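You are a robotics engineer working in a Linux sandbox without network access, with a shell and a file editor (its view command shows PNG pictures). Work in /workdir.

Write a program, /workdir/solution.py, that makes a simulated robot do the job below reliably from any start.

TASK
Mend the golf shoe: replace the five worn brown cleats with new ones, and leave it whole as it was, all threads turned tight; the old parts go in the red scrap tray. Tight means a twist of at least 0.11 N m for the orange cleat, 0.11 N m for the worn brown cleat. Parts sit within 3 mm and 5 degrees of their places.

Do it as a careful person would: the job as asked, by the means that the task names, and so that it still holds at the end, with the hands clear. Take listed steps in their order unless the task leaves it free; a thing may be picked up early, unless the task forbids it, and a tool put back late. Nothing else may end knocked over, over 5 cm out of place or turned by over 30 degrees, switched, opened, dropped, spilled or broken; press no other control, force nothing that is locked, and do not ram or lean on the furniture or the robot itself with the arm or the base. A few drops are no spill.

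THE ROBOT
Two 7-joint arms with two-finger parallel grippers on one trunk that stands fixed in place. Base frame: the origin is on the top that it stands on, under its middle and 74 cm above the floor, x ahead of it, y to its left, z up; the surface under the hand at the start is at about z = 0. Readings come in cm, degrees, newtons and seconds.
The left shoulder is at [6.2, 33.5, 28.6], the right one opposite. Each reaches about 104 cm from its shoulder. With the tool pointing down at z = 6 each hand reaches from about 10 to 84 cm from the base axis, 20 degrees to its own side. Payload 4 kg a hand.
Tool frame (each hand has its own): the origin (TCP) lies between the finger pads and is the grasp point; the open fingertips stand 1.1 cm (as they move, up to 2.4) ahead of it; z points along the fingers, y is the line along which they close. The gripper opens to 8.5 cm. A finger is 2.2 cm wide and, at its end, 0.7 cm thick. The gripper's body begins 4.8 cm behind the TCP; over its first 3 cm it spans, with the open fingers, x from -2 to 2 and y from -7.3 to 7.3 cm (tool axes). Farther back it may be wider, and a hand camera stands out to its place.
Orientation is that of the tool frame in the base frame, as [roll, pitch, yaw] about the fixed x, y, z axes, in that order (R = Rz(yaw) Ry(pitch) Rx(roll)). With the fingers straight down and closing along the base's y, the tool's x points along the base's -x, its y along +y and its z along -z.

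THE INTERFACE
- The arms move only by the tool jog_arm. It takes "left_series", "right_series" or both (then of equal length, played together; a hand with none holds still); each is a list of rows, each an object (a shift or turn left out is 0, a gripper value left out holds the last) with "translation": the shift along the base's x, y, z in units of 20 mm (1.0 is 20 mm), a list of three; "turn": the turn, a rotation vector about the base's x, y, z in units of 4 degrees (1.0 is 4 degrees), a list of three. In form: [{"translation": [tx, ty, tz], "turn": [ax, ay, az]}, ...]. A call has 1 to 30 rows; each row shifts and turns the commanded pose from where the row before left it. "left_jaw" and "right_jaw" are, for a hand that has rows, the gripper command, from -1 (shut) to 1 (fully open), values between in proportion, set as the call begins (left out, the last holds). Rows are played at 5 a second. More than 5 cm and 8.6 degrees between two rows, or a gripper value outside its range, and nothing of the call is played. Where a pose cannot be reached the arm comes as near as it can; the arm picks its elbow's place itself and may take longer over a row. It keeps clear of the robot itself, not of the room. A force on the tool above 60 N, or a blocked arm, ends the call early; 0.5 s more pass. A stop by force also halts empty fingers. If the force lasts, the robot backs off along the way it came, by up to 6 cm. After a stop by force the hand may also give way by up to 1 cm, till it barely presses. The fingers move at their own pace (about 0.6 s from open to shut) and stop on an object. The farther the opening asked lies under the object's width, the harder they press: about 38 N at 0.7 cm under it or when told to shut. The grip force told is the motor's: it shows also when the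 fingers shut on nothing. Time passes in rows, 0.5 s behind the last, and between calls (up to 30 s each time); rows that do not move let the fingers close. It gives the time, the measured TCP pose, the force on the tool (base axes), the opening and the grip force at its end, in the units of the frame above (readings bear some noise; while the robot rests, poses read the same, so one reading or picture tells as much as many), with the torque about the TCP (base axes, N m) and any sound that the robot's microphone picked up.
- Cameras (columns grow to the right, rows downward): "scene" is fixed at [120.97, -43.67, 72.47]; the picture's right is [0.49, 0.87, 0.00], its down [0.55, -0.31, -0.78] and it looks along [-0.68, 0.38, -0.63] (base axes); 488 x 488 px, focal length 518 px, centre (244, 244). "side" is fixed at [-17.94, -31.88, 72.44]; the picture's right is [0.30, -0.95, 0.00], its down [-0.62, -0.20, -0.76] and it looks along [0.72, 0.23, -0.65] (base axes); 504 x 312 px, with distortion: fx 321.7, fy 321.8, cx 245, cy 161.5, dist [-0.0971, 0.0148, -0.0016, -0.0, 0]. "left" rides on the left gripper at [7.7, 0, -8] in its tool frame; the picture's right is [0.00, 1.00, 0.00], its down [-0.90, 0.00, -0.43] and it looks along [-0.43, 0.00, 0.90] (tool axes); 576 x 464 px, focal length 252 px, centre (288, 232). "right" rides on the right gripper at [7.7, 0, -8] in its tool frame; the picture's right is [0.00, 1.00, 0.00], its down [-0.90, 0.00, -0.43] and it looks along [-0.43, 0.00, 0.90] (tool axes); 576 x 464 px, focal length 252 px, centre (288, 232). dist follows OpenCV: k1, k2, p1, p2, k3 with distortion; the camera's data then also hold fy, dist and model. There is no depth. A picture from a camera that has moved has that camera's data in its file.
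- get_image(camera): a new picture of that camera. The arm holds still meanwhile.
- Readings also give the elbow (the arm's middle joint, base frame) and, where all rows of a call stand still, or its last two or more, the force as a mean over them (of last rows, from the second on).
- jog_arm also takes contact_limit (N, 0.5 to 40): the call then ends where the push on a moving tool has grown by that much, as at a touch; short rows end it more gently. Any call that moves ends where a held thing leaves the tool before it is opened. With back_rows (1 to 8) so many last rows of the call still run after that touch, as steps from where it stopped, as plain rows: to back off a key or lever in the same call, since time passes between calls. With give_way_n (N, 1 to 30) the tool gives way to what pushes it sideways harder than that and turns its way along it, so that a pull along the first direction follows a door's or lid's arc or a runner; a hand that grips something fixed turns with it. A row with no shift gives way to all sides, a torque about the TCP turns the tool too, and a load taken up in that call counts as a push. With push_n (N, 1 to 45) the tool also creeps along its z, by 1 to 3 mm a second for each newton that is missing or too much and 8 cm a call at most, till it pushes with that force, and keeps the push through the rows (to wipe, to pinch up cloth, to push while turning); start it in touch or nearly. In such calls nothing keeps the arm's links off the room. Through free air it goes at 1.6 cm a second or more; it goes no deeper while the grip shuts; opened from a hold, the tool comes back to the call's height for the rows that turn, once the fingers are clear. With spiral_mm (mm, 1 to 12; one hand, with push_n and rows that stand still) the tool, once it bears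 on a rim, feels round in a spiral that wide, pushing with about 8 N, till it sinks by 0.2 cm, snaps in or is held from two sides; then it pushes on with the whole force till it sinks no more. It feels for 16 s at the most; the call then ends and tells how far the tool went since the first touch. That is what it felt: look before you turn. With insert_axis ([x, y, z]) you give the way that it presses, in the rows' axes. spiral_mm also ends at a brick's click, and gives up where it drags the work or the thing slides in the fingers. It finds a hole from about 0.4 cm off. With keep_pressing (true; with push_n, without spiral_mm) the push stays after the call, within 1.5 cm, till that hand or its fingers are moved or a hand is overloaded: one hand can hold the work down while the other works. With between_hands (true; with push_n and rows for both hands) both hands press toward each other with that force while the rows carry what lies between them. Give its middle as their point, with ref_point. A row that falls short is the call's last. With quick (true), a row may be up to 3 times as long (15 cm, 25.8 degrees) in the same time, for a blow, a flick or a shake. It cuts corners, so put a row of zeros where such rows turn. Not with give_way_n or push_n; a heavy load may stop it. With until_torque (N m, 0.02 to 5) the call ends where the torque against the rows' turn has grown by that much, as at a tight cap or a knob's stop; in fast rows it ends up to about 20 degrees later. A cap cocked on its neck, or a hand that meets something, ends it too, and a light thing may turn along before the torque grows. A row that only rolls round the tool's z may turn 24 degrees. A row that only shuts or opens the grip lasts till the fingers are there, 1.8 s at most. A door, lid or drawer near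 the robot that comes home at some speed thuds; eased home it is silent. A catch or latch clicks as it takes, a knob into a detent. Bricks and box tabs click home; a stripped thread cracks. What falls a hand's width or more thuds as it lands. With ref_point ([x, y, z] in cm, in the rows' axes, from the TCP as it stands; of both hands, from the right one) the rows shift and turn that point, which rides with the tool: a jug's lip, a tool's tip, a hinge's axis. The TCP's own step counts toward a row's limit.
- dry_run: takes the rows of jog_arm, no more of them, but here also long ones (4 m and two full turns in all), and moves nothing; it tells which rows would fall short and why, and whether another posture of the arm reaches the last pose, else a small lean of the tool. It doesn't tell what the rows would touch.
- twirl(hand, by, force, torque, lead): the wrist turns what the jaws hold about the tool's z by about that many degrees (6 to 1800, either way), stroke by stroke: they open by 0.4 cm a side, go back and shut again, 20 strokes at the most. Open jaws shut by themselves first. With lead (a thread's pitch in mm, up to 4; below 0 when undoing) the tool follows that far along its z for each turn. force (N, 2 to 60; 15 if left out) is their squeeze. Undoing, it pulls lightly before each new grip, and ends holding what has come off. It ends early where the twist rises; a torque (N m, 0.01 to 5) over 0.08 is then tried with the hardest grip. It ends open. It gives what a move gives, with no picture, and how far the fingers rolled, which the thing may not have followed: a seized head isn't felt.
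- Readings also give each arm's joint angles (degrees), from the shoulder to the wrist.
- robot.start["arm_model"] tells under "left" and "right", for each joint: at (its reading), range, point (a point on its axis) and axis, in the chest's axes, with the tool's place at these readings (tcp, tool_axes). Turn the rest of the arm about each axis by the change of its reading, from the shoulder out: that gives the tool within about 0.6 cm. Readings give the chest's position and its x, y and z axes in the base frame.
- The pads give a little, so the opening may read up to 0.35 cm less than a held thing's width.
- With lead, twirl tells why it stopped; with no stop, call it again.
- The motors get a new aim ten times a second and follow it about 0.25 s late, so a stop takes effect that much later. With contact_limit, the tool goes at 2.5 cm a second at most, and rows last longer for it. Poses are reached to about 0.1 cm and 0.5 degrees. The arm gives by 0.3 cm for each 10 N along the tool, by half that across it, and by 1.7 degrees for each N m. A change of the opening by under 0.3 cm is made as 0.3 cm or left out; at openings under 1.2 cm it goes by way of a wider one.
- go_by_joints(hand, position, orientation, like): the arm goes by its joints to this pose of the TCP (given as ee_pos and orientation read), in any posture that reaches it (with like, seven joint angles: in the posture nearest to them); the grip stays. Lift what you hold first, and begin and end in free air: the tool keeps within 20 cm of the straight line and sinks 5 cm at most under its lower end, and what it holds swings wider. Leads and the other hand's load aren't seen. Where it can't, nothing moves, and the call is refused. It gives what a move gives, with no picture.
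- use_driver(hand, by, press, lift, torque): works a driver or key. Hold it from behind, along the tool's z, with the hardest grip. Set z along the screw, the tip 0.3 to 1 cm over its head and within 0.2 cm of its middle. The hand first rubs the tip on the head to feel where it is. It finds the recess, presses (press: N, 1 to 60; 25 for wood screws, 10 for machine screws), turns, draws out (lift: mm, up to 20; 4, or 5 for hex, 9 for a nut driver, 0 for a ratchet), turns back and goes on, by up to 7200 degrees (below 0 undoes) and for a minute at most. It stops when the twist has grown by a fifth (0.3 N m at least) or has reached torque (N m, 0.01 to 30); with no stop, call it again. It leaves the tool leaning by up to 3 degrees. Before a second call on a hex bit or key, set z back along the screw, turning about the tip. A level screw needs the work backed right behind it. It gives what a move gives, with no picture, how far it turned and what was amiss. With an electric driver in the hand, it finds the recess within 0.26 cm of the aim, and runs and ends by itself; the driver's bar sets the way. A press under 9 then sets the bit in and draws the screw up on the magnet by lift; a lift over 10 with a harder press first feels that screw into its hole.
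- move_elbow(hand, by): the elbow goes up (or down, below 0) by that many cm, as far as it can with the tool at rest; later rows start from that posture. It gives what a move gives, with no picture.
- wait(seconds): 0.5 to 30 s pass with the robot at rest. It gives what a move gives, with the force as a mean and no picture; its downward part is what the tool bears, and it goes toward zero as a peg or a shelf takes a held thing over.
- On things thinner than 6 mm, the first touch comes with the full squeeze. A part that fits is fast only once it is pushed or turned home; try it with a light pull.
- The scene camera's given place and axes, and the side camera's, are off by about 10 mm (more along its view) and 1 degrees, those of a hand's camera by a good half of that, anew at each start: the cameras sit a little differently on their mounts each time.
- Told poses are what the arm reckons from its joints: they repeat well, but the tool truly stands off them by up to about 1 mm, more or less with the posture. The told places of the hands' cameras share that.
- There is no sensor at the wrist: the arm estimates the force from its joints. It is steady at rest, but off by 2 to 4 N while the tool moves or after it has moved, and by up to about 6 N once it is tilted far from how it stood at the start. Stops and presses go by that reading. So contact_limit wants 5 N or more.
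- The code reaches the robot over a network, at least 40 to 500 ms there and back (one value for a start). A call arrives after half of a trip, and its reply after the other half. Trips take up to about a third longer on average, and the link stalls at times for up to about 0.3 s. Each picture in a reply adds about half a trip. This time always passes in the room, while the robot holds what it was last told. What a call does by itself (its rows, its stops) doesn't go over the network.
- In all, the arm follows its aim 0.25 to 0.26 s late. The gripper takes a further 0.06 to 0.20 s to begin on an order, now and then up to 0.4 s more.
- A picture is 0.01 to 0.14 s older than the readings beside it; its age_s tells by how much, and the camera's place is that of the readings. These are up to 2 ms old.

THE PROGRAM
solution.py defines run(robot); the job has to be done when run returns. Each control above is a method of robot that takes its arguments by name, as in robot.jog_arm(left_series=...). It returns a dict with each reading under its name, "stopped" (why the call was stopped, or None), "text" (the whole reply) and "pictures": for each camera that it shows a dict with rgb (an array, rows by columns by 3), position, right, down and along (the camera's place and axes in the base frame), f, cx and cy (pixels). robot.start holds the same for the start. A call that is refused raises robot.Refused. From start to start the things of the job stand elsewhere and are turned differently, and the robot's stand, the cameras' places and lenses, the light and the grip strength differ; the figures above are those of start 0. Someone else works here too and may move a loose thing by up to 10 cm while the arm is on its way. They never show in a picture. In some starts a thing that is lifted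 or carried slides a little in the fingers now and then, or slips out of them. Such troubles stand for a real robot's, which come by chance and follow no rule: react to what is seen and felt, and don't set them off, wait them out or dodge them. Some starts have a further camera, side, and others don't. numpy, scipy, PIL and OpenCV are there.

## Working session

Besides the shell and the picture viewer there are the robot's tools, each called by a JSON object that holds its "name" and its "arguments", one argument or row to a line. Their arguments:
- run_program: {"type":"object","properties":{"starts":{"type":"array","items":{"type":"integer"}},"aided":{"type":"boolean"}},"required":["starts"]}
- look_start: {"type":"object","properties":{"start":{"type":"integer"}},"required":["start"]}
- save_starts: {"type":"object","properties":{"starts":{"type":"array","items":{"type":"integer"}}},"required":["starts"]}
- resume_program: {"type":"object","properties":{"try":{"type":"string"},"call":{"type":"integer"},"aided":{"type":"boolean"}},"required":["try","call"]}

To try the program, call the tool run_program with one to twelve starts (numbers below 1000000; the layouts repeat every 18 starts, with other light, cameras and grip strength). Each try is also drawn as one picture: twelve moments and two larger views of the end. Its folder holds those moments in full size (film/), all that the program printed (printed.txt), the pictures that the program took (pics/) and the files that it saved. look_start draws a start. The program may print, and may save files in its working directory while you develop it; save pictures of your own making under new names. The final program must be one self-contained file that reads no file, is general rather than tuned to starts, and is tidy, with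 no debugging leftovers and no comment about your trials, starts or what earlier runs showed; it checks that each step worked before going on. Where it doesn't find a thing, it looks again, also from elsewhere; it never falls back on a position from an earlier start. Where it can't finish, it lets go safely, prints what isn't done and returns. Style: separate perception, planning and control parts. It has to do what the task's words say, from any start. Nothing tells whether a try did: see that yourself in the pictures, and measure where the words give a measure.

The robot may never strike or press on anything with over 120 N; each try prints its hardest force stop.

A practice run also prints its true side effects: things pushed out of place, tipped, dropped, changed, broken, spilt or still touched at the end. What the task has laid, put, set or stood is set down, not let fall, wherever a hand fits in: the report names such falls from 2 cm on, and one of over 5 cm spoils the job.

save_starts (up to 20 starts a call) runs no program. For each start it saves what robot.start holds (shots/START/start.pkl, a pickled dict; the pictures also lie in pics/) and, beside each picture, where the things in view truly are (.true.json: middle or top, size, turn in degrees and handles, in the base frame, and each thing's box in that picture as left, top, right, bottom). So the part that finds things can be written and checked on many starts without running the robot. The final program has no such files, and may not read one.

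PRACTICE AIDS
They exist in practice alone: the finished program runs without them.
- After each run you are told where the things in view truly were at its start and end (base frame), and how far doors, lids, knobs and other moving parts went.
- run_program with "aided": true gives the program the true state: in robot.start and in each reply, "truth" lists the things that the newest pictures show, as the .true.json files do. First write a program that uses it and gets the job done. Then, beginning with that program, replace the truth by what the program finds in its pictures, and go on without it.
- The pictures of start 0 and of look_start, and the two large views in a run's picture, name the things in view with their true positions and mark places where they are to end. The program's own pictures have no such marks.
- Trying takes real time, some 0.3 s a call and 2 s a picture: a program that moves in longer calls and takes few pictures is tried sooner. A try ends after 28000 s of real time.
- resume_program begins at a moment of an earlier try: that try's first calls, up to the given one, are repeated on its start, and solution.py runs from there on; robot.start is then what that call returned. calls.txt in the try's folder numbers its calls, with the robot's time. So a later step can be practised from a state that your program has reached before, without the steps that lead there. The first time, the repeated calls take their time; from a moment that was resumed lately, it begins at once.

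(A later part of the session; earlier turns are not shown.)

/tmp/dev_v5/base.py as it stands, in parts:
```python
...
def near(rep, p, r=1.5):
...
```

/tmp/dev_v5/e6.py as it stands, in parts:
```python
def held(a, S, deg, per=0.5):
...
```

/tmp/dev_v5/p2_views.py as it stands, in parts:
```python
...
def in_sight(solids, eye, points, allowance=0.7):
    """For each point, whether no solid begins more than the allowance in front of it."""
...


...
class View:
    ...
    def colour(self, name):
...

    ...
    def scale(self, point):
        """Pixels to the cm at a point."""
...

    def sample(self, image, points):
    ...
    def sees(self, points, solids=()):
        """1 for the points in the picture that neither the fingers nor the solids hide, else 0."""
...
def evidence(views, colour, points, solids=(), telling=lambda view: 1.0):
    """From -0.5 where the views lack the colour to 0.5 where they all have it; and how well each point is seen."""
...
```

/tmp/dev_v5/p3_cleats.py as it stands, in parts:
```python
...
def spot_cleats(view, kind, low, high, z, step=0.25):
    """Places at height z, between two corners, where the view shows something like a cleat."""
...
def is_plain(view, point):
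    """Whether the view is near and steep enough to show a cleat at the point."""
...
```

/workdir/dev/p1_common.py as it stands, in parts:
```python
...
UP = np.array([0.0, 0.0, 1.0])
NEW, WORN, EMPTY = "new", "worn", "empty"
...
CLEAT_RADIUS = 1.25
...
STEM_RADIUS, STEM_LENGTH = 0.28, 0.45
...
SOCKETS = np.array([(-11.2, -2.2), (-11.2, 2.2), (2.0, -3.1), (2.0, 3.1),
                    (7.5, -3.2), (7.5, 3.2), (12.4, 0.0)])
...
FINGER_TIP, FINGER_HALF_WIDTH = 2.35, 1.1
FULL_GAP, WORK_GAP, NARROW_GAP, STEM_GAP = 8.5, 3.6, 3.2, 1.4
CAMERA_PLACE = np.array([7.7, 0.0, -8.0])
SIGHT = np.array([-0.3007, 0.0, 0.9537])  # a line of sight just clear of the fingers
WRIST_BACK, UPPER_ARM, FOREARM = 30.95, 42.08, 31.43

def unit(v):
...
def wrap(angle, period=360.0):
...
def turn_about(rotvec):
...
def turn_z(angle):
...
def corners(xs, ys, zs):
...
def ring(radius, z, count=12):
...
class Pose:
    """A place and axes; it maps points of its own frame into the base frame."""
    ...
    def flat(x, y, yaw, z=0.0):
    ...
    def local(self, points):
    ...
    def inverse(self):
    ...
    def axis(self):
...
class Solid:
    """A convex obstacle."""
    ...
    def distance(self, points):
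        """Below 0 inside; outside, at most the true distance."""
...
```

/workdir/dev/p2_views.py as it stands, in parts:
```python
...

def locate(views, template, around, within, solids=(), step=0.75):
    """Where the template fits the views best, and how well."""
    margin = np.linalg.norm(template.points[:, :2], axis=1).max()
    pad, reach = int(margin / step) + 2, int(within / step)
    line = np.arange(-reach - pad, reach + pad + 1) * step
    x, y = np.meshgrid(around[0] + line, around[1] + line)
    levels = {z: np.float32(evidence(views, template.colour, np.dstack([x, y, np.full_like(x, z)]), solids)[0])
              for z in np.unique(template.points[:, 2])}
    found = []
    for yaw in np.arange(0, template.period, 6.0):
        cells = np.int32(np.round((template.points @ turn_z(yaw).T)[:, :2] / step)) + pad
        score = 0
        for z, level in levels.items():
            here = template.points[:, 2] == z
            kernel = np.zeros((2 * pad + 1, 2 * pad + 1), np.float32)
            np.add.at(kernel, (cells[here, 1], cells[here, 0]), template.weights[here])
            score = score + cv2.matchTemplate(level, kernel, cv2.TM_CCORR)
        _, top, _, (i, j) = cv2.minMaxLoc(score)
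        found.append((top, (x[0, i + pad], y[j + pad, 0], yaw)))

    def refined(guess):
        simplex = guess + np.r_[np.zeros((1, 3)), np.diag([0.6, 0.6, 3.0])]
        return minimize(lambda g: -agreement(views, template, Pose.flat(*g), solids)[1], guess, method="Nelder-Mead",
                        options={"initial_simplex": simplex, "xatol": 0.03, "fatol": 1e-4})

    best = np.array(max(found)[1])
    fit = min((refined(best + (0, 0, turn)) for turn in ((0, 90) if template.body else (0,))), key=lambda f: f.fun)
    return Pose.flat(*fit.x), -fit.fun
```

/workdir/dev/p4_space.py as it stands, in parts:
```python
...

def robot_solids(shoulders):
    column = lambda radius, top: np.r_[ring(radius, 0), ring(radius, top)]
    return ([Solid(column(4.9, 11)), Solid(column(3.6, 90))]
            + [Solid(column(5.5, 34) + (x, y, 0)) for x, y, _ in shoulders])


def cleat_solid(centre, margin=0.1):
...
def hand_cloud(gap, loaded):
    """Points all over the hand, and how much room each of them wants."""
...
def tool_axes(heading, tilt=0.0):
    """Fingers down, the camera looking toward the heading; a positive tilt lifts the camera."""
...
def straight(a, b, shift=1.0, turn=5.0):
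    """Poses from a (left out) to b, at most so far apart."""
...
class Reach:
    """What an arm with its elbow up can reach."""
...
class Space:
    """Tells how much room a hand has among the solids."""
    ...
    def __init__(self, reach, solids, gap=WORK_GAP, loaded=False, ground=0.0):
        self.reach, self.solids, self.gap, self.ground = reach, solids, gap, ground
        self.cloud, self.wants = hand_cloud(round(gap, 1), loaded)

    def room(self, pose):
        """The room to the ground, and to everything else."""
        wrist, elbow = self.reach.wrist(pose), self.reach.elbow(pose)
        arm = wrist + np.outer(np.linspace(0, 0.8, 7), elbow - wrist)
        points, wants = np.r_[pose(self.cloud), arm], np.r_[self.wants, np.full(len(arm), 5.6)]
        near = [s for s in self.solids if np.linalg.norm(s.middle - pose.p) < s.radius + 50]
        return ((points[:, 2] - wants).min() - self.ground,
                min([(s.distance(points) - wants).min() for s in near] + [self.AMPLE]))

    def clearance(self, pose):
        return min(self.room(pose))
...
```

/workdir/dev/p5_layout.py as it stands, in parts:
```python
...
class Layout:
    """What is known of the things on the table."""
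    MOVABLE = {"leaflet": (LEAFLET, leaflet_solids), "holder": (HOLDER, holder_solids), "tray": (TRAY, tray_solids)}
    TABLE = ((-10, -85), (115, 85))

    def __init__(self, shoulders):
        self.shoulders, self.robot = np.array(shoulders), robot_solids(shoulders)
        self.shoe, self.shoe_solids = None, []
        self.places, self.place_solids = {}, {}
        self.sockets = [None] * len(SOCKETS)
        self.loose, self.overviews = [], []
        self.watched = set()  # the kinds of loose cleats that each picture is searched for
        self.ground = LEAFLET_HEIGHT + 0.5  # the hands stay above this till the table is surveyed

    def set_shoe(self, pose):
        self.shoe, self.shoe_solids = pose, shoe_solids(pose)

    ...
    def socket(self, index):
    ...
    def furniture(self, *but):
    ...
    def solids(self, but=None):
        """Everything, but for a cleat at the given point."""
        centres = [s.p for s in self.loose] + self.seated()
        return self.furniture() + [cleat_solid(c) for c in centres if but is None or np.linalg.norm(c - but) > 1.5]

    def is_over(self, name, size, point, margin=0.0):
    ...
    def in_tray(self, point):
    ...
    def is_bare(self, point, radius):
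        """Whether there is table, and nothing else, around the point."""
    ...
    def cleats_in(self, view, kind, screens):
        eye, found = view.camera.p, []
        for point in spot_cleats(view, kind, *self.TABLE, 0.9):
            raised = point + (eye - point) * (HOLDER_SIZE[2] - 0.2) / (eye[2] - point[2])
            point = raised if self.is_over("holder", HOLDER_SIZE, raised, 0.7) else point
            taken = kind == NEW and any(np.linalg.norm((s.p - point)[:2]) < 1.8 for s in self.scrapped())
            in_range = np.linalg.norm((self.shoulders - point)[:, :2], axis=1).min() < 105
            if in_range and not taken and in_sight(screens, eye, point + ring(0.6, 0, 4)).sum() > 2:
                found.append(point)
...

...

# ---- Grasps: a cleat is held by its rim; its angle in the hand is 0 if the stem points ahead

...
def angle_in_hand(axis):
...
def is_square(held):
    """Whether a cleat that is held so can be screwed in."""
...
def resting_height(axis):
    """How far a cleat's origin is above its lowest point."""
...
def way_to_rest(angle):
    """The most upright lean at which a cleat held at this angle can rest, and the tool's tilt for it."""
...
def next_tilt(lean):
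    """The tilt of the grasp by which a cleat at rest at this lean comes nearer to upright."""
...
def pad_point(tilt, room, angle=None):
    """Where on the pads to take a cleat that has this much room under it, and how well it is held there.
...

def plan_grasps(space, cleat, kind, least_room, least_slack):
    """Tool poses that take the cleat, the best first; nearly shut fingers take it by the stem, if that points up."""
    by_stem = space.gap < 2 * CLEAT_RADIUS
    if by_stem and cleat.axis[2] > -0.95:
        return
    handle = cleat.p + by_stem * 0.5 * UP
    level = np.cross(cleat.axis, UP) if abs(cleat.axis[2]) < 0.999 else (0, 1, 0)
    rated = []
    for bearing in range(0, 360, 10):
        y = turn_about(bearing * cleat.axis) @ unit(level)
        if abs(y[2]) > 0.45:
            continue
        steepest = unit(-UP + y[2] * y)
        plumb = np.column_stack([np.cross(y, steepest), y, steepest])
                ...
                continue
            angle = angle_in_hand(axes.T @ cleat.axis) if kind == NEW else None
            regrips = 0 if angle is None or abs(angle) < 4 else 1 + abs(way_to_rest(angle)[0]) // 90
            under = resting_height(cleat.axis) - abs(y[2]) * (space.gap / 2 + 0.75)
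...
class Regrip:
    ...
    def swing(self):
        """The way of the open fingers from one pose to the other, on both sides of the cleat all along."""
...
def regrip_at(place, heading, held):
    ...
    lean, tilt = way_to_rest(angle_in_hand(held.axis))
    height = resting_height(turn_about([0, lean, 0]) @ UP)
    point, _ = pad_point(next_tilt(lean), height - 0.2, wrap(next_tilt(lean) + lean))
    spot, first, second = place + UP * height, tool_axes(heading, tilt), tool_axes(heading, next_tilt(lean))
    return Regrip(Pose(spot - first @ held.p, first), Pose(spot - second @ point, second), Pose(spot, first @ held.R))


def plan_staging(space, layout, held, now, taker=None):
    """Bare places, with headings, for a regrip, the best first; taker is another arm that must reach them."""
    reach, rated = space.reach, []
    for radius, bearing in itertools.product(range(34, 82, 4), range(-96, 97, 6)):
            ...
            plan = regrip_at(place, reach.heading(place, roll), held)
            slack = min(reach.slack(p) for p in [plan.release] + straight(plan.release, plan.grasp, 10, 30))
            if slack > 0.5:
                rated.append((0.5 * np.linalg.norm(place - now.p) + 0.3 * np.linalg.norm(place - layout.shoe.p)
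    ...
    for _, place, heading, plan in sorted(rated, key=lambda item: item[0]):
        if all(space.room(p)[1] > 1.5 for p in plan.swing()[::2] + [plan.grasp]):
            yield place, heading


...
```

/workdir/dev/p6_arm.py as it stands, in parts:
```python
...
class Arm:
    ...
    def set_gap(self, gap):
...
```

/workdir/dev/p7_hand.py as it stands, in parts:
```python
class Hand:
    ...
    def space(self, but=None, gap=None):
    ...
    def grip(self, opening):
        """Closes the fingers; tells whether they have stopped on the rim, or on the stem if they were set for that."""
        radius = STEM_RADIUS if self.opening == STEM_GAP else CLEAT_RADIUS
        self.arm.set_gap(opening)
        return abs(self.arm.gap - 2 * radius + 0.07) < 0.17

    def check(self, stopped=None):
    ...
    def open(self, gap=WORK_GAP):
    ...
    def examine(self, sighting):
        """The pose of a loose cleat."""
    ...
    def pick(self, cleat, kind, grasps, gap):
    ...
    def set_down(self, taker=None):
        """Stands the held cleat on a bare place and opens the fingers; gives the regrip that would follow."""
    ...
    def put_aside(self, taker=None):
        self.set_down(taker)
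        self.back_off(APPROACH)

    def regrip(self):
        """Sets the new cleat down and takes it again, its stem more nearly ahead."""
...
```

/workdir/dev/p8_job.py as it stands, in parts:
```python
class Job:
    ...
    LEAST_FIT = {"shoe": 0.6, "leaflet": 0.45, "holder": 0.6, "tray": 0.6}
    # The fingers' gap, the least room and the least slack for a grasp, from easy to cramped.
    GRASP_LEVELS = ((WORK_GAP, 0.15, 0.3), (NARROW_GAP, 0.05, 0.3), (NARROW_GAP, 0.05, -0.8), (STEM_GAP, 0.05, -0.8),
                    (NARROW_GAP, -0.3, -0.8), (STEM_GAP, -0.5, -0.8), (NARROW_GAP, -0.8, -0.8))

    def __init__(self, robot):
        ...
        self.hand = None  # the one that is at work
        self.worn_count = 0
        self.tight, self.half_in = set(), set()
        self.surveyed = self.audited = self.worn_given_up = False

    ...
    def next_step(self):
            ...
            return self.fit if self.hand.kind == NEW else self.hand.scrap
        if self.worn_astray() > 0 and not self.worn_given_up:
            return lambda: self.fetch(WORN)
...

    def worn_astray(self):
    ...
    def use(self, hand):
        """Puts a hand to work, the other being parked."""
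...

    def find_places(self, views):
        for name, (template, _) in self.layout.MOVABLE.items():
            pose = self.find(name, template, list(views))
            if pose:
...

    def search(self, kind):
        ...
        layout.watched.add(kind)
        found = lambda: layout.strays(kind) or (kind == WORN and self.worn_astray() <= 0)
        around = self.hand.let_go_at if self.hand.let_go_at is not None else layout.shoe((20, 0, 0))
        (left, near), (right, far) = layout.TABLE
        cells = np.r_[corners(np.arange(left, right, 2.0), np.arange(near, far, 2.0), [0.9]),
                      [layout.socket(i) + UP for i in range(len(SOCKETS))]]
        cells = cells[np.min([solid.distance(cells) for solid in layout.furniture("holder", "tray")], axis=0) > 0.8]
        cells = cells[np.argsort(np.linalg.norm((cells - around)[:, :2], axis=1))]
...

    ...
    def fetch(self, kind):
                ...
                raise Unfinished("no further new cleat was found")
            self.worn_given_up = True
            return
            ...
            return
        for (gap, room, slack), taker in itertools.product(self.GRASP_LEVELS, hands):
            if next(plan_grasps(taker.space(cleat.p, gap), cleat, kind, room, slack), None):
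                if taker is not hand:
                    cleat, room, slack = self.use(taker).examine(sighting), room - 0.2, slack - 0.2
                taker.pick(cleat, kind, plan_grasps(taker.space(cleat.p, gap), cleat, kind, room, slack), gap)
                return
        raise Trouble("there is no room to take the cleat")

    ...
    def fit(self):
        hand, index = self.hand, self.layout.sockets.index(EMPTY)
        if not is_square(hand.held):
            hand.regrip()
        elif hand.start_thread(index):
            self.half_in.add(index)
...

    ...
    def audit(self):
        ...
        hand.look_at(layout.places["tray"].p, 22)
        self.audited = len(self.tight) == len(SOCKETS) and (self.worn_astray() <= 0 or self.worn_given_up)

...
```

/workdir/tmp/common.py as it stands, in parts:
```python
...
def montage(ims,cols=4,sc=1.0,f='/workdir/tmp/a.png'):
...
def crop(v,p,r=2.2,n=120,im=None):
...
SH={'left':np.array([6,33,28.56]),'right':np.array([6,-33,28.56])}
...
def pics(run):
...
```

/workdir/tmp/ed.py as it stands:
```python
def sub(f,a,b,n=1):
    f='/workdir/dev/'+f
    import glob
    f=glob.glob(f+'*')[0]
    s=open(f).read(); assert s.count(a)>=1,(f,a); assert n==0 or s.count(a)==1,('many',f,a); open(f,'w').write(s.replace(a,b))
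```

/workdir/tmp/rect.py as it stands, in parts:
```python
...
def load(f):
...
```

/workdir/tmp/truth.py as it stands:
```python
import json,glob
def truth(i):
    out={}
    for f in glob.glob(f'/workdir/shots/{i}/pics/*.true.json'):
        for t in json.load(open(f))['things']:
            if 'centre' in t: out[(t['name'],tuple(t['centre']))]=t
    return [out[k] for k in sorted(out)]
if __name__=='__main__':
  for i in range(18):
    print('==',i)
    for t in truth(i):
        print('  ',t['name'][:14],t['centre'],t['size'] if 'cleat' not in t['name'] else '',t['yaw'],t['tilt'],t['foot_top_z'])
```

View /workdir/tmp/a.png

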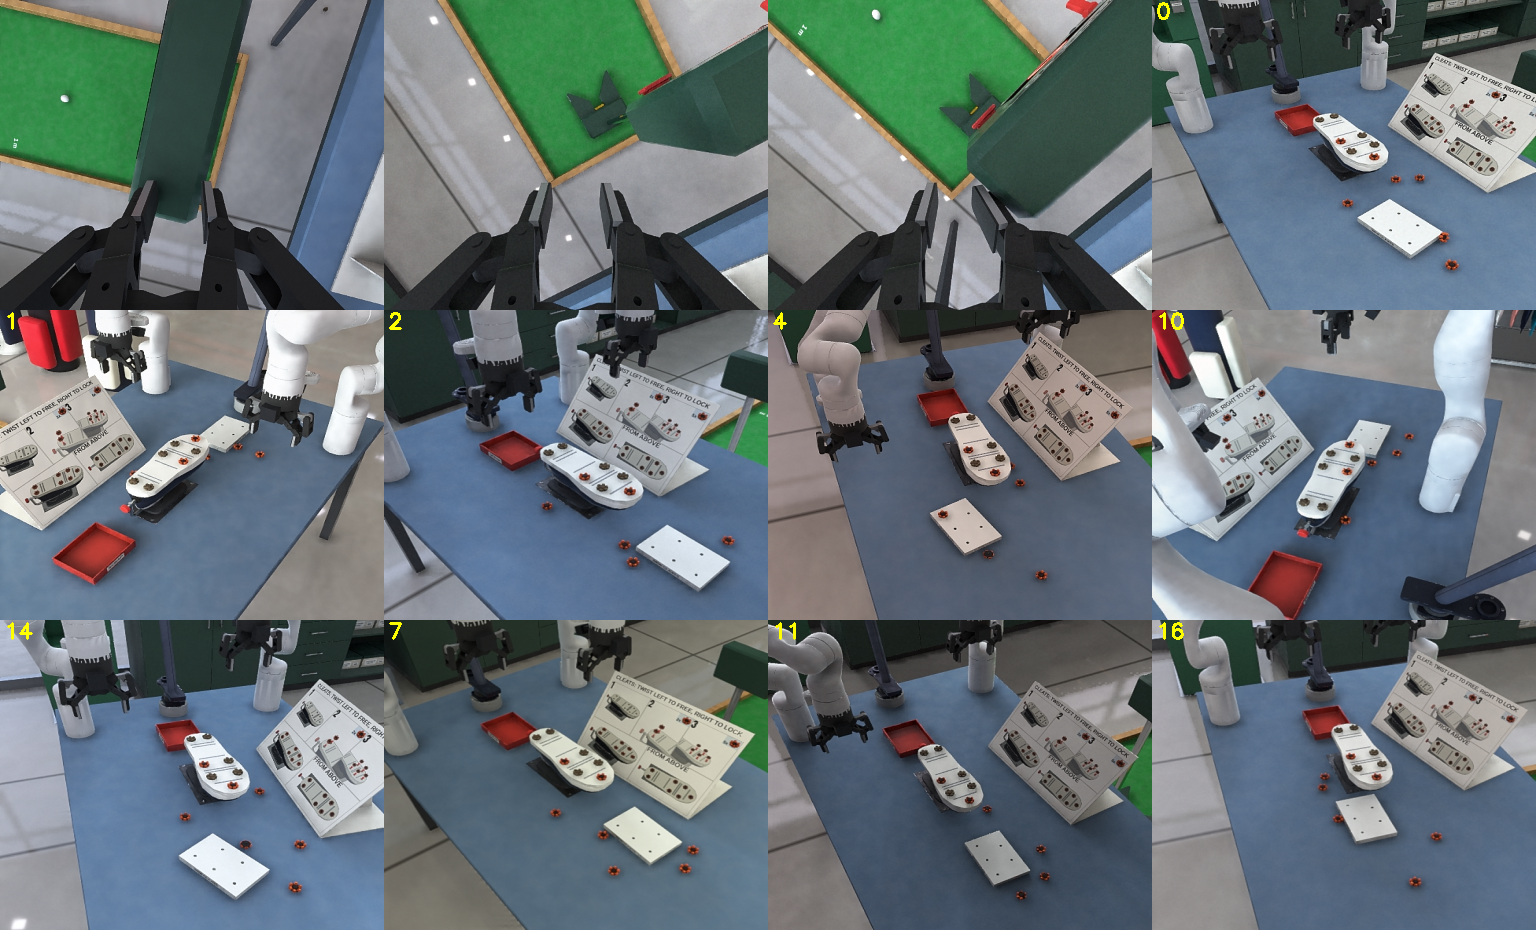

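```bash
cd /workdir; export OMP_NUM_THREADS=1; awk '$1>=1150 && $1<=1203' runs/020_start1012/debug.txt | grep -v "find_\|feel" | sed 's/  */ /g; s/\[(.*//' | cut -c1-130 | head -40; tail -1 runs/020_start1012/debug.txt | cut -c1-400
cat > tmp/t39.py <<'E'
exec(open('/workdir/tmp/common.py').read())
view,L=pics('020_start1012'); ims=[]
c=[np.array(t['centre']) for t in view.P[44][6] if 'centre' in t and 'worn' in t['name'] and t['centre'][2]<3 and t['tilt']>60][0]; print(c,L.shoe.local(c))
for i in range(43,90):
    v=view(i)
    if v.sees(c[None],L.furniture()).min()>0.9 and is_plain(v,c) and len(ims)<8:
        ims.append(crop(v,c,5,190)); print(i,round(v.scale(c),1),spot_cleats(v,WORN,c-8,c+8,0.9))
montage(ims,8,1)
E
timeout 300 python tmp/t39.py | cut -c1-200
```

```text
1152 2073s pic 250 [26.08 1.81 26.03] gap 3.2 []
1155 2076s pic 251 [45.85 -8.46 30.56] gap 3.2 []
1155 2076s > fetch new
1155 2076s > examine S(new [ 53.25 -11.75 0.9 ] f2)
1159 2080s pic 252 [ 52.35 -16.59 9.97] gap 3.6 []
1163 2089s pic 253 [ 56.12 -13.5 9.73] gap 3.6 []
1166 2093s pic 254 [ 53.41 -17.59 11.4 ] gap 3.6 []
1166 2093s < examine -> <[ 53.6 -11.58 0.51] ax[ 0. -0. -1.] y-138> [3.8]
1166 2093s LIES new [ 8.69 -7.97 0.45] lean 180
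1166 2093s > park 
1168 2102s > examine S(new [ 53.6 -11.58 0.51] f2)
1172 2111s pic 255 [ 49.79 -14.81 9.55] gap 3.55 []
1176 2116s pic 256 [ 45.73 -14.25 5.1 ] gap 3.55 []
1179 2120s pic 257 [ 47.23 -16.74 9.97] gap 3.55 []
1179 2120s < examine -> <[ 53.59 -11.36 0.5 ] ax[-0. -0. -1.] y-139> [4.7]
1179 2120s LIES new [ 8.7 -7.93 0.45] lean 180
1179 2120s > pick <[ 53.59 -11.36 0.5 ] ax[-0. -0. -1.] y-139> new 3.60
1181 2125s stopped: stopped in row 5 (left hand): the arm was blocked (upper arm on something outside); the commanded pose is now 
1181 2125s ! pick Trouble('the arm was stopped: stopped in row 5 (left hand): the arm was blocked (upper arm on something outside)
1181 2125s ! fetch Trouble('the arm was stopped: stopped in row 5 (left hand): the arm was blocked (upper arm on something outside
1181 2125s > recover 
1182 2125s pic 258 [ 49.71 -15.34 5.5 ] gap 3.55 []
1182 2125s > fetch new
1182 2125s > examine S(new [ 53.25 -11.75 0.9 ] f3)
1185 2128s pic 259 [ 49.66 -15.08 10.06] gap 3.55 []
1188 2131s pic 260 [ 45.65 -14.24 4.99] gap 3.55 []
1191 2134s pic 261 [ 47.3 -16.77 9.97] gap 3.55 []
1191 2134s < examine -> <[ 53.59 -11.36 0.5 ] ax[-0. 0. -1.] y-139> [3.9]
1191 2134s LIES new [ 8.7 -7.93 0.45] lean 180
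1191 2134s > pick <[ 53.59 -11.36 0.5 ] ax[-0. 0. -1.] y-139> new 3.60
1194 2140s pic 262 [ 49.58 -15.05 4.4 ] gap 3.55 []
1194 2140s < aim <[ 53.59 -11.36 0.5 ] ax[-0. 0. -1.] y-139> new -> [-0.01 0.01 -0. ] [0.1]
1196 2145s > take <[ 53.58 -11.35 0.5 ] ax[-0. 0. -1.] y-139> new <[ 52.4 -12.35 2.3 ] ax[ 0.68 0.57 -0.45] y40>
1197 2145s pic 263 [ 52.13 -12.46 2.48] gap 3.55 []
1197 2145s < aim <[ 53.58 -11.35 0.5 ] ax[-0. 0. -1.] y-139> new -> [ 0.03 -0.01 -0. ] [0.1]
1199 2148s < grip 0.00 -> True [0.0]
1201 2152s > put_aside 
1201 2152s > set_down 
1201 2152s ! set_down Trouble('no way to a bare place')
1201 2152s ! put_aside Trouble('no way to a bare place')
1243  2209s loose ['S(worn [16.9  -0.84  1.48] f0)', 'S(worn [23.75  3.75  0.9 ] f0)', 'S(worn [25.5  -4.75  0.9 ] f0)', 'S(worn [25.   -0.25  0.9 ] f0)', 'S(new [67.   8.5  0.9] f0)']
[29.7 -4.9  1.2] [-15.21  -1.52   1.15]
46 8.9 []
49 9.0 []
74 10.2 []
```

View /workdir/tmp/a.png

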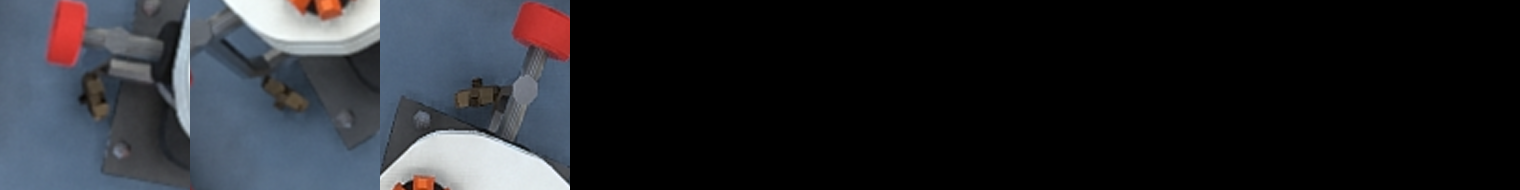

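```bash
cd /workdir; export OMP_NUM_THREADS=1; cat > tmp/t40.py <<'E'
exec(open('/workdir/tmp/common.py').read())
view,L=pics('020_start1012'); L.overviews=[view(i) for i in range(12)]; L.sockets=[NEW]*7
v=view(263); held=v.tool.inverse()@Pose(np.array([53.58,-11.35,0.5]),np.diag([1.,-1,-1])); held=Pose(np.array([-0.8,0,2.2]),held.R); print(held.axis,angle_in_hand(held.axis),way_to_rest(angle_in_hand(held.axis)))
RL,RR=Reach(SH['left']),Reach(SH['right'])
sp=Space(RL,L.solids(),2.43,True)
t=time.time(); print([ (p.round(0),round(h)) for p,h in itertools.islice(plan_staging(sp,L,held,v.tool,RR),6)],time.time()-t)
for y in range(56,-60,-6):
    print('%4d'%y,''.join('.' if L.is_bare(np.array([x,y,0.]),5.5) else '#' for x in range(0,120,3)))
E
timeout 300 python tmp/t40.py | cut -c1-400;  awk '$1>=1201 && $1<=1204' runs/020_start1012/debug.txt | sed 's/  */ /g; s/\[(.*//' | cut -c1-130 | head -14
```

```text
[-0.89  0.    0.46] -117.3729437286241 (-90, -27.37294372862408)
[] 0.6988296508789062
  56 ########################################
  50 ########################################
  44 ########################################
  38 ########################################
  32 #####################..............#####
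  26 #####################..............#####
  20 .#####################.............#####
  14 ...##################..............#####
   8 #############.#######..............#####
   2 #####################.......###....#####
  -4 ##########################.####....#####
 -10 ############################.......#####
 -16 ..................#########........#####
 -22 ..#...............########.........#####
 -28 ######.............................#####
 -34 ######..####.......................#####
 -40 ########################################
 -46 ########################################
 -52 ########################################
 -58 ########################################
1201 2152s > put_aside 
1201 2152s > set_down 
1201 2152s ! set_down Trouble('no way to a bare place')
1201 2152s ! put_aside Trouble('no way to a bare place')
1201 2152s > recover 
1202 2152s pic 264 [ 49.42 -15.12 6.03] gap 2.45 []
1202 2152s > put_aside 
1202 2152s > set_down 
1202 2152s ! set_down Trouble('no way to a bare place')
1202 2152s ! put_aside Trouble('no way to a bare place')
1202 2152s > recover 
1203 2152s pic 265 [ 49.28 -14.98 5.94] gap 2.45 []
1203 2152s > put_aside 
1203 2152s > set_down 
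```

```bash
cd /workdir; export OMP_NUM_THREADS=1; cp -r dev /tmp/dev_v6; cat > tmp/e.py <<'E'
exec(open('tmp/ed.py').read())
# ---- holds
sub('p1','''FULL_GAP, WORK_GAP, NARROW_GAP, STEM_GAP = 8.5, 3.6, 3.2, 1.4
''','''FULL_GAP, WORK_GAP, NARROW_GAP, FACE_GAP, STEM_GAP = 8.5, 3.6, 3.2, 2.2, 1.4
# From each gap the fingers close on a cleat's rim, faces or stem, and then stand within these limits.
GRIP_WIDTHS = {WORK_GAP: (2.26, 2.6), NARROW_GAP: (2.26, 2.6), FACE_GAP: (0.35, 1.6), STEM_GAP: (0.32, 0.66)}
''')
sub('p5','''def plan_grasps(space, cleat, kind, least_room, least_slack):
    """Tool poses that take the cleat, the best first; nearly shut fingers take it by the stem, if that points up."""
    by_stem = space.gap < 2 * CLEAT_RADIUS
    if by_stem and cleat.axis[2] > -0.95:
        return
    handle = cleat.p + by_stem * 0.5 * UP
    level = np.cross(cleat.axis, UP) if abs(cleat.axis[2]) < 0.999 else (0, 1, 0)
    rated = []
    for bearing in range(0, 360, 10):
        y = turn_about(bearing * cleat.axis) @ unit(level)
        if abs(y[2]) > 0.45:
            continue
''','''def handle_of(cleat, gap):
    """Where fingers with this gap can take a cleat, and the lines along which they may close."""
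    if gap == FACE_GAP:
        return cleat.p - 0.2 * cleat.axis, [turn_z(turn) @ cleat.axis for turn in (0, 15, -15, 180, 195, 165)]
    level = np.cross(cleat.axis, UP) if abs(cleat.axis[2]) < 0.999 else (0, 1, 0)
    lines = [turn_about(bearing * cleat.axis) @ unit(level) for bearing in range(0, 360, 10)]
    if gap == STEM_GAP:
        return cleat.p + 0.5 * UP, lines if cleat.axis[2] < -0.95 else []
    return cleat.p, lines


def plan_grasps(space, cleat, kind, least_room, least_slack):
    """Tool poses that take the cleat, the best first."""
    (handle, lines), rated = handle_of(cleat, space.gap), []
    for y in lines:
        if abs(y[2]) > 0.45:
            continue
''')
sub('p5','''if kind == NEW else None
''','''if kind == NEW and space.gap != FACE_GAP else None
''')
sub('p5','''# ---- Grasps: a cleat is held by its rim; its angle in the hand is 0 if the stem points ahead''',
 '''# ---- Grasps: a cleat's angle in the hand is 0 if the stem points ahead ----------------''')
sub('p5','''    height = resting_height(turn_about([0, lean, 0]) @ UP)
    point, _ = pad_point(next_tilt(lean), height - 0.2, wrap(next_tilt(lean) + lean))
    spot, first, second = place + UP * height, tool_axes(heading, tilt), tool_axes(heading, next_tilt(lean))
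''','''    first, second = tool_axes(heading, tilt), tool_axes(heading, next_tilt(lean))
    height = resting_height(first @ held.axis)
    point, _ = pad_point(next_tilt(lean), height - 0.2, wrap(next_tilt(lean) + lean))
    spot = place + UP * height
''')
sub('p5','''    """Bare places, with headings, for a regrip, the best first; taker is another arm that must reach them."""
''','''    """Bare places, with headings, the best first: for a regrip, or for the taker's arm to fetch the cleat from."""
''')
sub('p5','''            slack = min(reach.slack(p) for p in [plan.release] + straight(plan.release, plan.grasp, 10, 30))
''','''            swing = [] if taker else straight(plan.release, plan.grasp, 10, 30)
            slack = min(reach.slack(p) for p in [plan.release] + swing)
''')
sub('p5','''        if all(space.room(p)[1] > 1.5 for p in plan.swing()[::2] + [plan.grasp]):
''','''        if all(space.room(p)[1] > 1.5 for p in ([plan.release] if taker else plan.swing()[::2] + [plan.grasp])):
''')
sub('p7','''        """Closes the fingers; tells whether they have stopped on the rim, or on the stem if they were set for that."""
        radius = STEM_RADIUS if self.opening == STEM_GAP else CLEAT_RADIUS
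        self.arm.set_gap(opening)
        return abs(self.arm.gap - 2 * radius + 0.07) < 0.17
''','''        """Closes the fingers; tells whether they have stopped on a cleat as they should."""
        least, most = GRIP_WIDTHS[self.opening]
        self.arm.set_gap(opening)
        return least < self.arm.gap < most
''')
sub('p7','''        self.set_down(taker)
''','''        self.set_down(taker or self.reach)
''')
sub('p8','''    # The fingers' gap, the least room and the least slack for a grasp, from easy to cramped.
    GRASP_LEVELS = ((WORK_GAP, 0.15, 0.3), (NARROW_GAP, 0.05, 0.3), (NARROW_GAP, 0.05, -0.8), (STEM_GAP, 0.05, -0.8),
                    (NARROW_GAP, -0.3, -0.8), (STEM_GAP, -0.5, -0.8), (NARROW_GAP, -0.8, -0.8))
''','''    # The fingers' gap, the least room and the least slack for a grasp. Both hands try a group before the next one.
    GRASP_LEVELS = ([(WORK_GAP, 0.15, 0.3), (NARROW_GAP, 0.05, 0.3)],
                    [(gap, 0.05, -0.8) for gap in (NARROW_GAP, FACE_GAP, STEM_GAP)],
                    [(FACE_GAP, -0.5, -0.8), (STEM_GAP, -0.5, -0.8), (NARROW_GAP, -0.3, -0.8)],
                    [(NARROW_GAP, -0.8, -0.8)])
''')
sub('p8','''        for (gap, room, slack), taker in itertools.product(self.GRASP_LEVELS, hands):
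            if next(plan_grasps(taker.space(cleat.p, gap), cleat, kind, room, slack), None):
                if taker is not hand:
                    cleat, room, slack = self.use(taker).examine(sighting), room - 0.2, slack - 0.2
                taker.pick(cleat, kind, plan_grasps(taker.space(cleat.p, gap), cleat, kind, room, slack), gap)
                return
''','''        for group, taker in itertools.product(self.GRASP_LEVELS, hands):
            for gap, room, slack in group:
                if next(plan_grasps(taker.space(cleat.p, gap), cleat, kind, room, slack), None):
                    if taker is not hand:
                        cleat, room, slack = self.use(taker).examine(sighting), room - 0.2, slack - 0.2
                    taker.pick(cleat, kind, plan_grasps(taker.space(cleat.p, gap), cleat, kind, room, slack), gap)
                    return
''')
sub('p8','''        if not is_square(hand.held):
            hand.regrip()
''','''        if hand.opening == FACE_GAP:
            hand.put_aside()
        elif not is_square(hand.held):
            hand.regrip()
''')
# ---- giving up one cleat at a time
sub('p8','''        self.worn_count = 0
''','''        self.worn_count = self.worn_given_up = 0
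''')
sub('p8','self.surveyed = self.audited = self.worn_given_up = False','self.surveyed = self.audited = False')
sub('p8','if self.worn_astray() > 0 and not self.worn_given_up:','if self.worn_astray() > self.worn_given_up:')
sub('p8','(kind == WORN and self.worn_astray() <= 0)','(kind == WORN and self.worn_astray() <= self.worn_given_up)')
sub('p8','self.worn_given_up = True','self.worn_given_up = self.worn_astray()')
sub('p8','(self.worn_astray() <= 0 or self.worn_given_up)','self.worn_astray() <= self.worn_given_up')
# ---- upper arm
sub('p4','''        self.cloud, self.wants = hand_cloud(round(gap, 1), loaded)
''','''        self.cloud, self.wants = hand_cloud(round(gap, 1), loaded)
        self.bulky = [s for s in solids if s.radius > 15 and s.distance(reach.shoulder) > 0]
''')
sub('p4','''        arm = wrist + np.outer(np.linspace(0, 0.8, 7), elbow - wrist)
        points, wants = np.r_[pose(self.cloud), arm], np.r_[self.wants, np.full(len(arm), 5.6)]
''','''        forearm, upper_arm = np.linspace(wrist, elbow, 9), np.linspace(elbow, self.reach.shoulder, 11)[:-2]
        points, wants = np.r_[pose(self.cloud), forearm], np.r_[self.wants, np.full(len(forearm), ARM_RADIUS)]
''')
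sub('p4','''                min([(s.distance(points) - wants).min() for s in near] + [self.AMPLE]))
''','''                min([(s.distance(points) - wants).min() for s in near]
                    + [s.distance(upper_arm).min() - ARM_RADIUS for s in self.bulky] + [self.AMPLE]))
''')
sub('p1','WRIST_BACK, UPPER_ARM, FOREARM = 30.95, 42.08, 31.43','WRIST_BACK, UPPER_ARM, FOREARM, ARM_RADIUS = 30.95, 42.08, 31.43, 5.6')
# ---- the table
sub('p2','''def locate(views,''','''def find_table(views, near, solids):
    """The pose and the half sizes of the rectangle of blue around a point, as far as the views show it."""
    line = np.arange(-110, 111, 2.0)
    cells = np.dstack(np.meshgrid(near[0] + line, near[1] + line, [0.0]))
    blue = np.uint8(evidence(views, "blue", cells, solids)[0] > 0.2)
    patches, _ = cv2.findContours(cv2.morphologyEx(blue, cv2.MORPH_OPEN, np.ones((3, 3))),
                                  cv2.RETR_EXTERNAL, cv2.CHAIN_APPROX_SIMPLE)
    columns, rows = np.vstack([patch[:, 0] for patch in patches if cv2.contourArea(patch) > 60]).T
    middle, size, yaw = cv2.minAreaRect(np.float32(cells[rows, columns, :2]))
    return Pose.flat(*middle, yaw), np.array(size) / 2


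def locate(views,''')
E
python tmp/e.py; cat > tmp/t41.py <<'E'
exec(open('/workdir/tmp/common.py').read())
ims=[]
for run in sorted(glob.glob('/workdir/runs/017_*'))+sorted(glob.glob('/workdir/runs/020_*'))[:4]:
    run=os.path.basename(run); view,L=pics(run); V=[view(i) for i in range(12)]
    P,h=find_table(V,L.shoe.p,L.furniture()); c=P(corners((-h[0],h[0]),(-h[1],h[1]),[0]))
    print(run,L.shoe.p[:2].round(),round(L.shoe.yaw),'yaw %.0f'%P.yaw,h.round(),'x',c[:,0].min().round(),c[:,0].max().round(),'y',c[:,1].min().round(),c[:,1].max().round())
E
timeout 500 python tmp/t41.py
```

```text
017_start0 [50. -3.] 0 yaw 90 [40. 64.] x -14.0 114.0 y -39.0 41.0
017_start1 [50.  3.] 180 yaw 90 [40. 64.] x -14.0 114.0 y -41.0 39.0
017_start11 [55. -3.] 0 yaw 90 [40. 64.] x -9.0 119.0 y -39.0 41.0
017_start12 [55. -4.] 0 yaw 90 [40. 64.] x -9.0 119.0 y -40.0 40.0
017_start14 [50. -3.] 0 yaw 90 [40. 64.] x -14.0 114.0 y -39.0 41.0
017_start15 [55. -3.] 0 yaw 90 [40. 64.] x -9.0 119.0 y -39.0 41.0
017_start16 [50. -4.] 0 yaw 90 [40. 64.] x -14.0 114.0 y -40.0 40.0
017_start17 [50.  3.] 180 yaw 90 [40. 64.] x -14.0 114.0 y -41.0 39.0
017_start2 [50. -3.] 0 yaw 90 [40. 64.] x -14.0 114.0 y -39.0 41.0
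017_start3 [55. -3.] 0 yaw 90 [40. 64.] x -9.0 119.0 y -39.0 41.0
017_start7 [50. -4.] 0 yaw 90 [40. 64.] x -14.0 114.0 y -40.0 40.0
017_start9 [50. -4.] 0 yaw 90 [40. 64.] x -14.0 114.0 y -40.0 40.0
020_start1009 [50.  4.] 180 yaw 90 [40. 64.] x -14.0 114.0 y -40.0 40.0
020_start1012 [45. -3.] 0 yaw 90 [40. 64.] x -19.0 109.0 y -39.0 41.0
020_start11 [55. -3.] 0 yaw 90 [40. 64.] x -9.0 119.0 y -39.0 41.0
020_start14 [50. -3.] 0 yaw 90 [40. 64.] x -14.0 114.0 y -39.0 41.0
```

```bash
cd /workdir; export OMP_NUM_THREADS=1; cat > tmp/e.py <<'E'
exec(open('tmp/ed.py').read())
sub('p4','''def robot_solids(shoulders):
''','''def room_solids(table, half_sizes, leeway=14.0, height=30.0):
    """Walls round the table that keep the hands off whatever may stand there."""
    x, y = half_sizes + leeway
    walls = [corners((s * x, s * 250), (-250, 250), (0, height)) for s in (-1, 1)]
    walls += [corners((-250, 250), (s * y, s * 250), (0, height)) for s in (-1, 1)]
    return [Solid(table(points)) for points in walls]


def robot_solids(shoulders):
''')
sub('p5','''    TABLE = ((-10, -85), (115, 85))
''','')
sub('p5','''        self.shoe, self.shoe_solids = None, []
''','''        self.table, self.table_half_sizes, self.walls = None, None, []
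        self.shoe, self.shoe_solids = None, []
''')
sub('p5','''    def set_shoe(self, pose):
''','''    def set_table(self, pose, half_sizes):
        self.table, self.table_half_sizes, self.walls = pose, half_sizes + 2, room_solids(pose, half_sizes)

    def table_bounds(self):
        x, y = self.table_half_sizes
        outline = self.table(corners((-x, x), (-y, y), [0]))
        return outline.min(0), outline.max(0)

    def in_range(self, points):
        """Which points are over the table and near enough to an arm."""
        nearest = np.min([np.linalg.norm((points - shoulder)[..., :2], axis=-1) for shoulder in self.shoulders], axis=0)
        return (abs(self.table.local(points)[..., :2]) < self.table_half_sizes).all(-1) & (nearest < 105)

    def set_shoe(self, pose):
''')
sub('p5','''        return self.furniture() + [cleat_solid(c) for c in centres if but is None or np.linalg.norm(c - but) > 1.5]
''','''        cleats = [cleat_solid(c) for c in centres if but is None or np.linalg.norm(c - but) > 1.5]
        return self.walls + self.furniture() + cleats
''')
sub('p5','spot_cleats(view, kind, *self.TABLE, 0.9)','spot_cleats(view, kind, *self.table_bounds(), 0.9)')
sub('p5','''            in_range = np.linalg.norm((self.shoulders - point)[:, :2], axis=1).min() < 105
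            if in_range and not taken''','''            if self.in_range(point) and not taken''')
sub('p8','''    def find_places(self, views):
''','''    def find_places(self, views):
        self.layout.set_table(*find_table(views, self.layout.shoe.p, self.layout.furniture()))
''')
sub('p8','''        (left, near), (right, far) = layout.TABLE
        cells = np.r_[corners(np.arange(left, right, 2.0), np.arange(near, far, 2.0), [0.9]),
                      [layout.socket(i) + UP for i in range(len(SOCKETS))]]
''','''        low, high = layout.table_bounds()
        cells = corners(np.arange(low[0], high[0], 2.0), np.arange(low[1], high[1], 2.0), [0.9])
        cells = np.r_[cells[layout.in_range(cells)], [layout.socket(i) + UP for i in range(len(SOCKETS))]]
''')
E
python tmp/e.py
cat >> tmp/common.py <<'E'
_pics=pics
def pics(run):
    view,L=_pics(run); L.set_table(*find_table([view(i) for i in range(6)],L.shoe.p,L.furniture())); return view,L
E
cat > tmp/t42.py <<'E'
exec(open('/workdir/tmp/common.py').read())
# gather worn-detection layers for tuning
if len(sys.argv)>1 and sys.argv[1]=='table':
    for run in ('015_start10','014_start4','014_start10','017_start1','017_start12'):
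        try: view,L=pics(run)
        except Exception as e: print(run,e); continue
        print(run,L.shoe.p.round(),round(L.shoe.yaw),L.table.p.round(),round(L.table.yaw),L.table_half_sizes.round(),L.table_bounds())
    sys.exit()
step=0.25; u, w = np.meshgrid(*[np.arange(-10, 11) * step] * 2)
disc, rim = np.hypot(u, w) < 1.2, abs(np.hypot(u, w) - 2.15) < 0.3
mean = lambda layer, part: cv2.filter2D(layer, -1, np.float32(part / part.sum()))
out=[]
for run in sys.argv[2:]:
    view,L=pics(run); L.sockets=[NEW]*7; screens=L.furniture('holder','tray')
    lo,hi=L.table_bounds(); x,y=np.meshgrid(np.arange(lo[0],hi[0],step),np.arange(lo[1],hi[1],step)); pts=np.dstack([x,y,np.full_like(x,0.9)])
    for i in range(view.n):
        v=view(i)
        if v.gap<3: continue
        col=lambda n: v.sample(v.colour(n)*v.free,pts)
        br,orr=col('brown'),col('orange')
        F=np.dstack([mean(br,disc),mean(orr,disc),mean(br,rim),mean(col('red'),rim),mean(np.minimum(col('blue')+col('red')+col('white'),1),rim),mean(np.minimum(col('blue')+col('red')+col('white')+col('black')*(1-br),1),rim)])
        sc=cv2.GaussianBlur(np.float32((F[...,0]-3*F[...,1]-F[...,2])*(F[...,3]<0.35)),(0,0),1.5)
        pk=(sc>0.12)&(sc>=cv2.dilate(sc,np.uint8(np.hypot(u,w)<2.1)))
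        T=[t for t in v.truth or [] if 'centre' in t and 'worn' in t['name'] and t['centre'][2]<3 and t['centre'][2]>0 and not L.in_tray(np.array(t['centre']))]
        hit=set()
        for p,f,s in zip(pts[pk],F[pk],sc[pk]):
            if not(is_plain(v,p) and in_sight(screens,v.camera.p,p+ring(0.6,0,4)).sum()>2) or L.in_tray(p): continue
            k=next((k for k,t in enumerate(T) if np.linalg.norm((t['centre']-p)[:2])<1.3),None)
            hit.add(k); out.append((run,i,p,f,s,None if k is None else T[k]['tilt']))
        for k,t in enumerate(T):
            c=np.array(t['centre'])
            if k not in hit and is_plain(v,c) and v.sees(c+ring(1.2,0),L.furniture()).min()>0.9: out.append((run,i,c,np.zeros(6),0,t['tilt']))
pickle.dump(out,open(f'/workdir/tmp/worn_{sys.argv[1]}.pkl','wb'))
E
timeout 100 python tmp/t42.py table; (timeout 450 python tmp/t42.py a 020_start1012 020_start1009 020_start9 020_start11) & timeout 450 python tmp/t42.py b 020_start14 020_start7 020_start2 020_start16; wait; ls -la tmp/worn_*
```

```text
015_start10 [ 32. -25.   0.] -90 [ 36. -25.   0.] 90 [66. 42.] (array([ -6.42, -91.09,   0.  ]), array([77.58, 40.91,  0.  ]))
014_start4 [45. -4.  0.] 0 [45.  0.  0.] 90 [42. 66.] (array([-20.96, -41.56,   0.  ]), array([111.04,  42.44,   0.  ]))
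014_start10 [ 31. -25.   0.] -90 [ 36. -25.   0.] 90 [66. 41.] (array([ -4.61, -91.05,   0.  ]), array([77.39, 40.95,  0.  ]))
017_start1 [50.  3.  0.] 180 [50. -1.  0.] 90 [42. 66.] (array([-16.02, -42.55,   0.  ]), array([115.98,  41.45,   0.  ]))
017_start12 [55. -4.  0.] 0 [55.  0.  0.] 90 [42. 66.] (array([-11.05, -41.51,   0.  ]), array([120.95,  42.49,   0.  ]))
-rw-r--r-- 1 agent agent 39729 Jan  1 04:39 tmp/worn_a.pkl
-rw-r--r-- 1 agent agent 28449 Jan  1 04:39 tmp/worn_b.pkl
```

```bash
cd /workdir; export OMP_NUM_THREADS=1; cat > tmp/t43.py <<'E'
exec(open('/workdir/tmp/common.py').read())
D=sum((pickle.load(open(f'/workdir/tmp/worn_{k}.pkl','rb')) for k in 'ab'),[])
cls=lambda t:'false' if t is None else 'edge' if 50<t<130 else 'flat'
rules={'old':lambda f,s:f[4]>0.7 and s>0.37,'dark.37':lambda f,s:f[5]>0.7 and s>0.37,'dark.28':lambda f,s:f[5]>0.7 and s>0.28,'dark.22':lambda f,s:f[5]>0.7 and s>0.22,
 'blue.4 .28':lambda f,s:f[4]>0.4 and s>0.28,'blue.4 .22':lambda f,s:f[4]>0.4 and s>0.22,'blue.3 .18':lambda f,s:f[4]>0.3 and s>0.18,'any .22':lambda f,s:s>0.22,'any .28':lambda f,s:s>0.28}
print({c:sum(cls(d[5])==c for d in D) for c in('flat','edge','false')})
for n,r in rules.items(): print('%-12s'%n,{c:sum(cls(d[5])==c and bool(r(d[3],d[4])) for d in D) for c in('flat','edge','false')})
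F=sorted([d for d in D if d[5] is None],key=lambda d:-d[4])[:24]; ims=[]; cache={}
for d in F:
    if d[0] not in cache: cache[d[0]]=_pics(d[0])[0]
    im=crop(cache[d[0]](d[1]),d[2],4,150); cv2.putText(im,'%.2f b%.2f d%.2f'%(d[4],d[3][4],d[3][5]),(2,12),0,0.42,(255,255,0),1); ims.append(im)
montage(ims,8,1)
print([(d[0][9:],d[1],round(float(d[4]),2),d[3][4:].round(2).tolist()) for d in D if cls(d[5])=='edge' and d[0].endswith('1012')])
E
timeout 300 python tmp/t43.py | cut -c1-900
```

```text
{'flat': 166, 'edge': 89, 'false': 252}
old          {'flat': 109, 'edge': 19, 'false': 112}
dark.37      {'flat': 119, 'edge': 23, 'false': 128}
dark.28      {'flat': 121, 'edge': 42, 'false': 144}
dark.22      {'flat': 122, 'edge': 42, 'false': 147}
blue.4 .28   {'flat': 145, 'edge': 81, 'false': 171}
blue.4 .22   {'flat': 147, 'edge': 81, 'false': 175}
blue.3 .18   {'flat': 155, 'edge': 83, 'false': 202}
any .22      {'flat': 164, 'edge': 84, 'false': 207}
any .28      {'flat': 162, 'edge': 84, 'false': 200}
[('1012', 46, 0.32, [0.5299999713897705, 0.8399999737739563]), ('1012', 48, 0.16, [0.47999998927116394, 0.7799999713897705]), ('1012', 49, 0.3, [0.5299999713897705, 0.8899999856948853]), ('1012', 74, 0.32, [0.6399999856948853, 0.800000011920929]), ('1012', 104, 0.32, [0.5, 0.8100000023841858]), ('1012', 109, 0.13, [0.4399999976158142, 0.6100000143051147]), ('1012', 124, 0.39, [0.5600000023841858, 0.8700000047683716]), ('1012', 126, 0.44, [0.3799999952316284, 0.5699999928474426]), ('1012', 146, 0.32, [0.5400000214576721, 0.9200000166893005]), ('1012', 152, 0.36, [0.5699999928474426, 0.8700000047683716])]
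```

View /workdir/tmp/a.png

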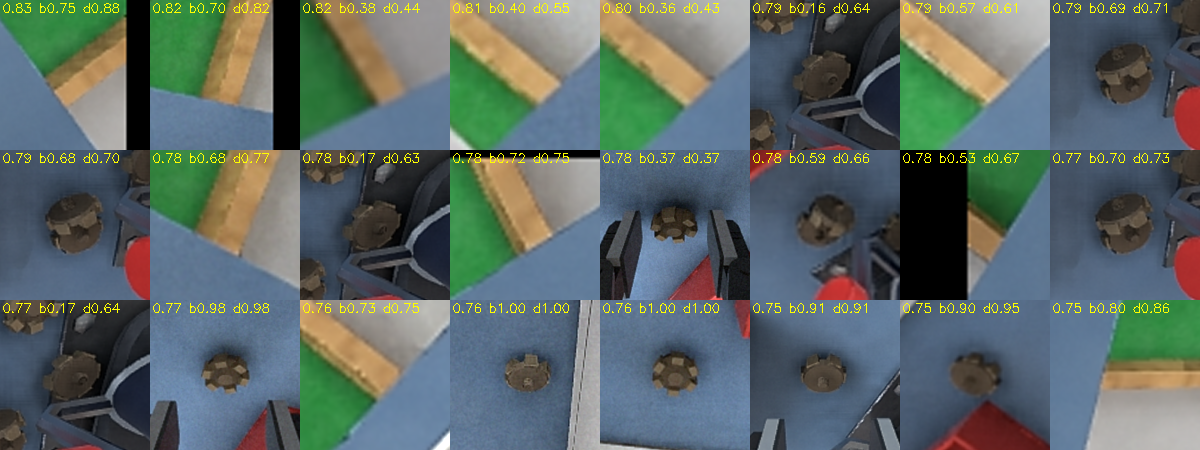

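```bash
cd /workdir; export OMP_NUM_THREADS=1; cat > tmp/t43.py <<'E'
exec(open('/workdir/tmp/common.py').read())
D=sum((pickle.load(open(f'/workdir/tmp/worn_{k}.pkl','rb')) for k in 'ab'),[])
C={r:pics(r) for r in {d[0] for d in D}}
W={r:np.array(list({tuple(t['centre']) for P in C[r][0].P for t in P[6] or [] if 'centre' in t and 'worn' in t['name'] and 0<t['centre'][2]<3})) for r in C}
F=[d for d in D if d[5] is None and np.linalg.norm((W[d[0]]-d[2])[:,:2],axis=1).min()>1.6]
edge=lambda d:(abs(C[d[0]][1].table.local(d[2])[:2])-C[d[0]][1].table_half_sizes+2).max()
for m in (2,1,0,-1): print(m,[sum(edge(d)<m and d[4]>s for d in F) for s in (0.2,0.25,0.28,0.37)])
F=sorted([d for d in F if edge(d)<0.5],key=lambda d:-d[4])[:24]; ims=[]
for d in F:
    im=crop(C[d[0]][0](d[1]),d[2],4,150); cv2.putText(im,'%.2f b%.2f e%.1f'%(d[4],d[3][4],edge(d)),(2,12),0,0.42,(255,255,0),1); ims.append(im)
montage(ims,8,1)
E
timeout 400 python tmp/t43.py | cut -c1-900
```

```text
2 [np.int64(168), np.int64(160), np.int64(160), np.int64(143)]
1 [np.int64(52), np.int64(45), np.int64(45), np.int64(45)]
0 [np.int64(50), np.int64(44), np.int64(44), np.int64(44)]
-1 [np.int64(50), np.int64(44), np.int64(44), np.int64(44)]
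```

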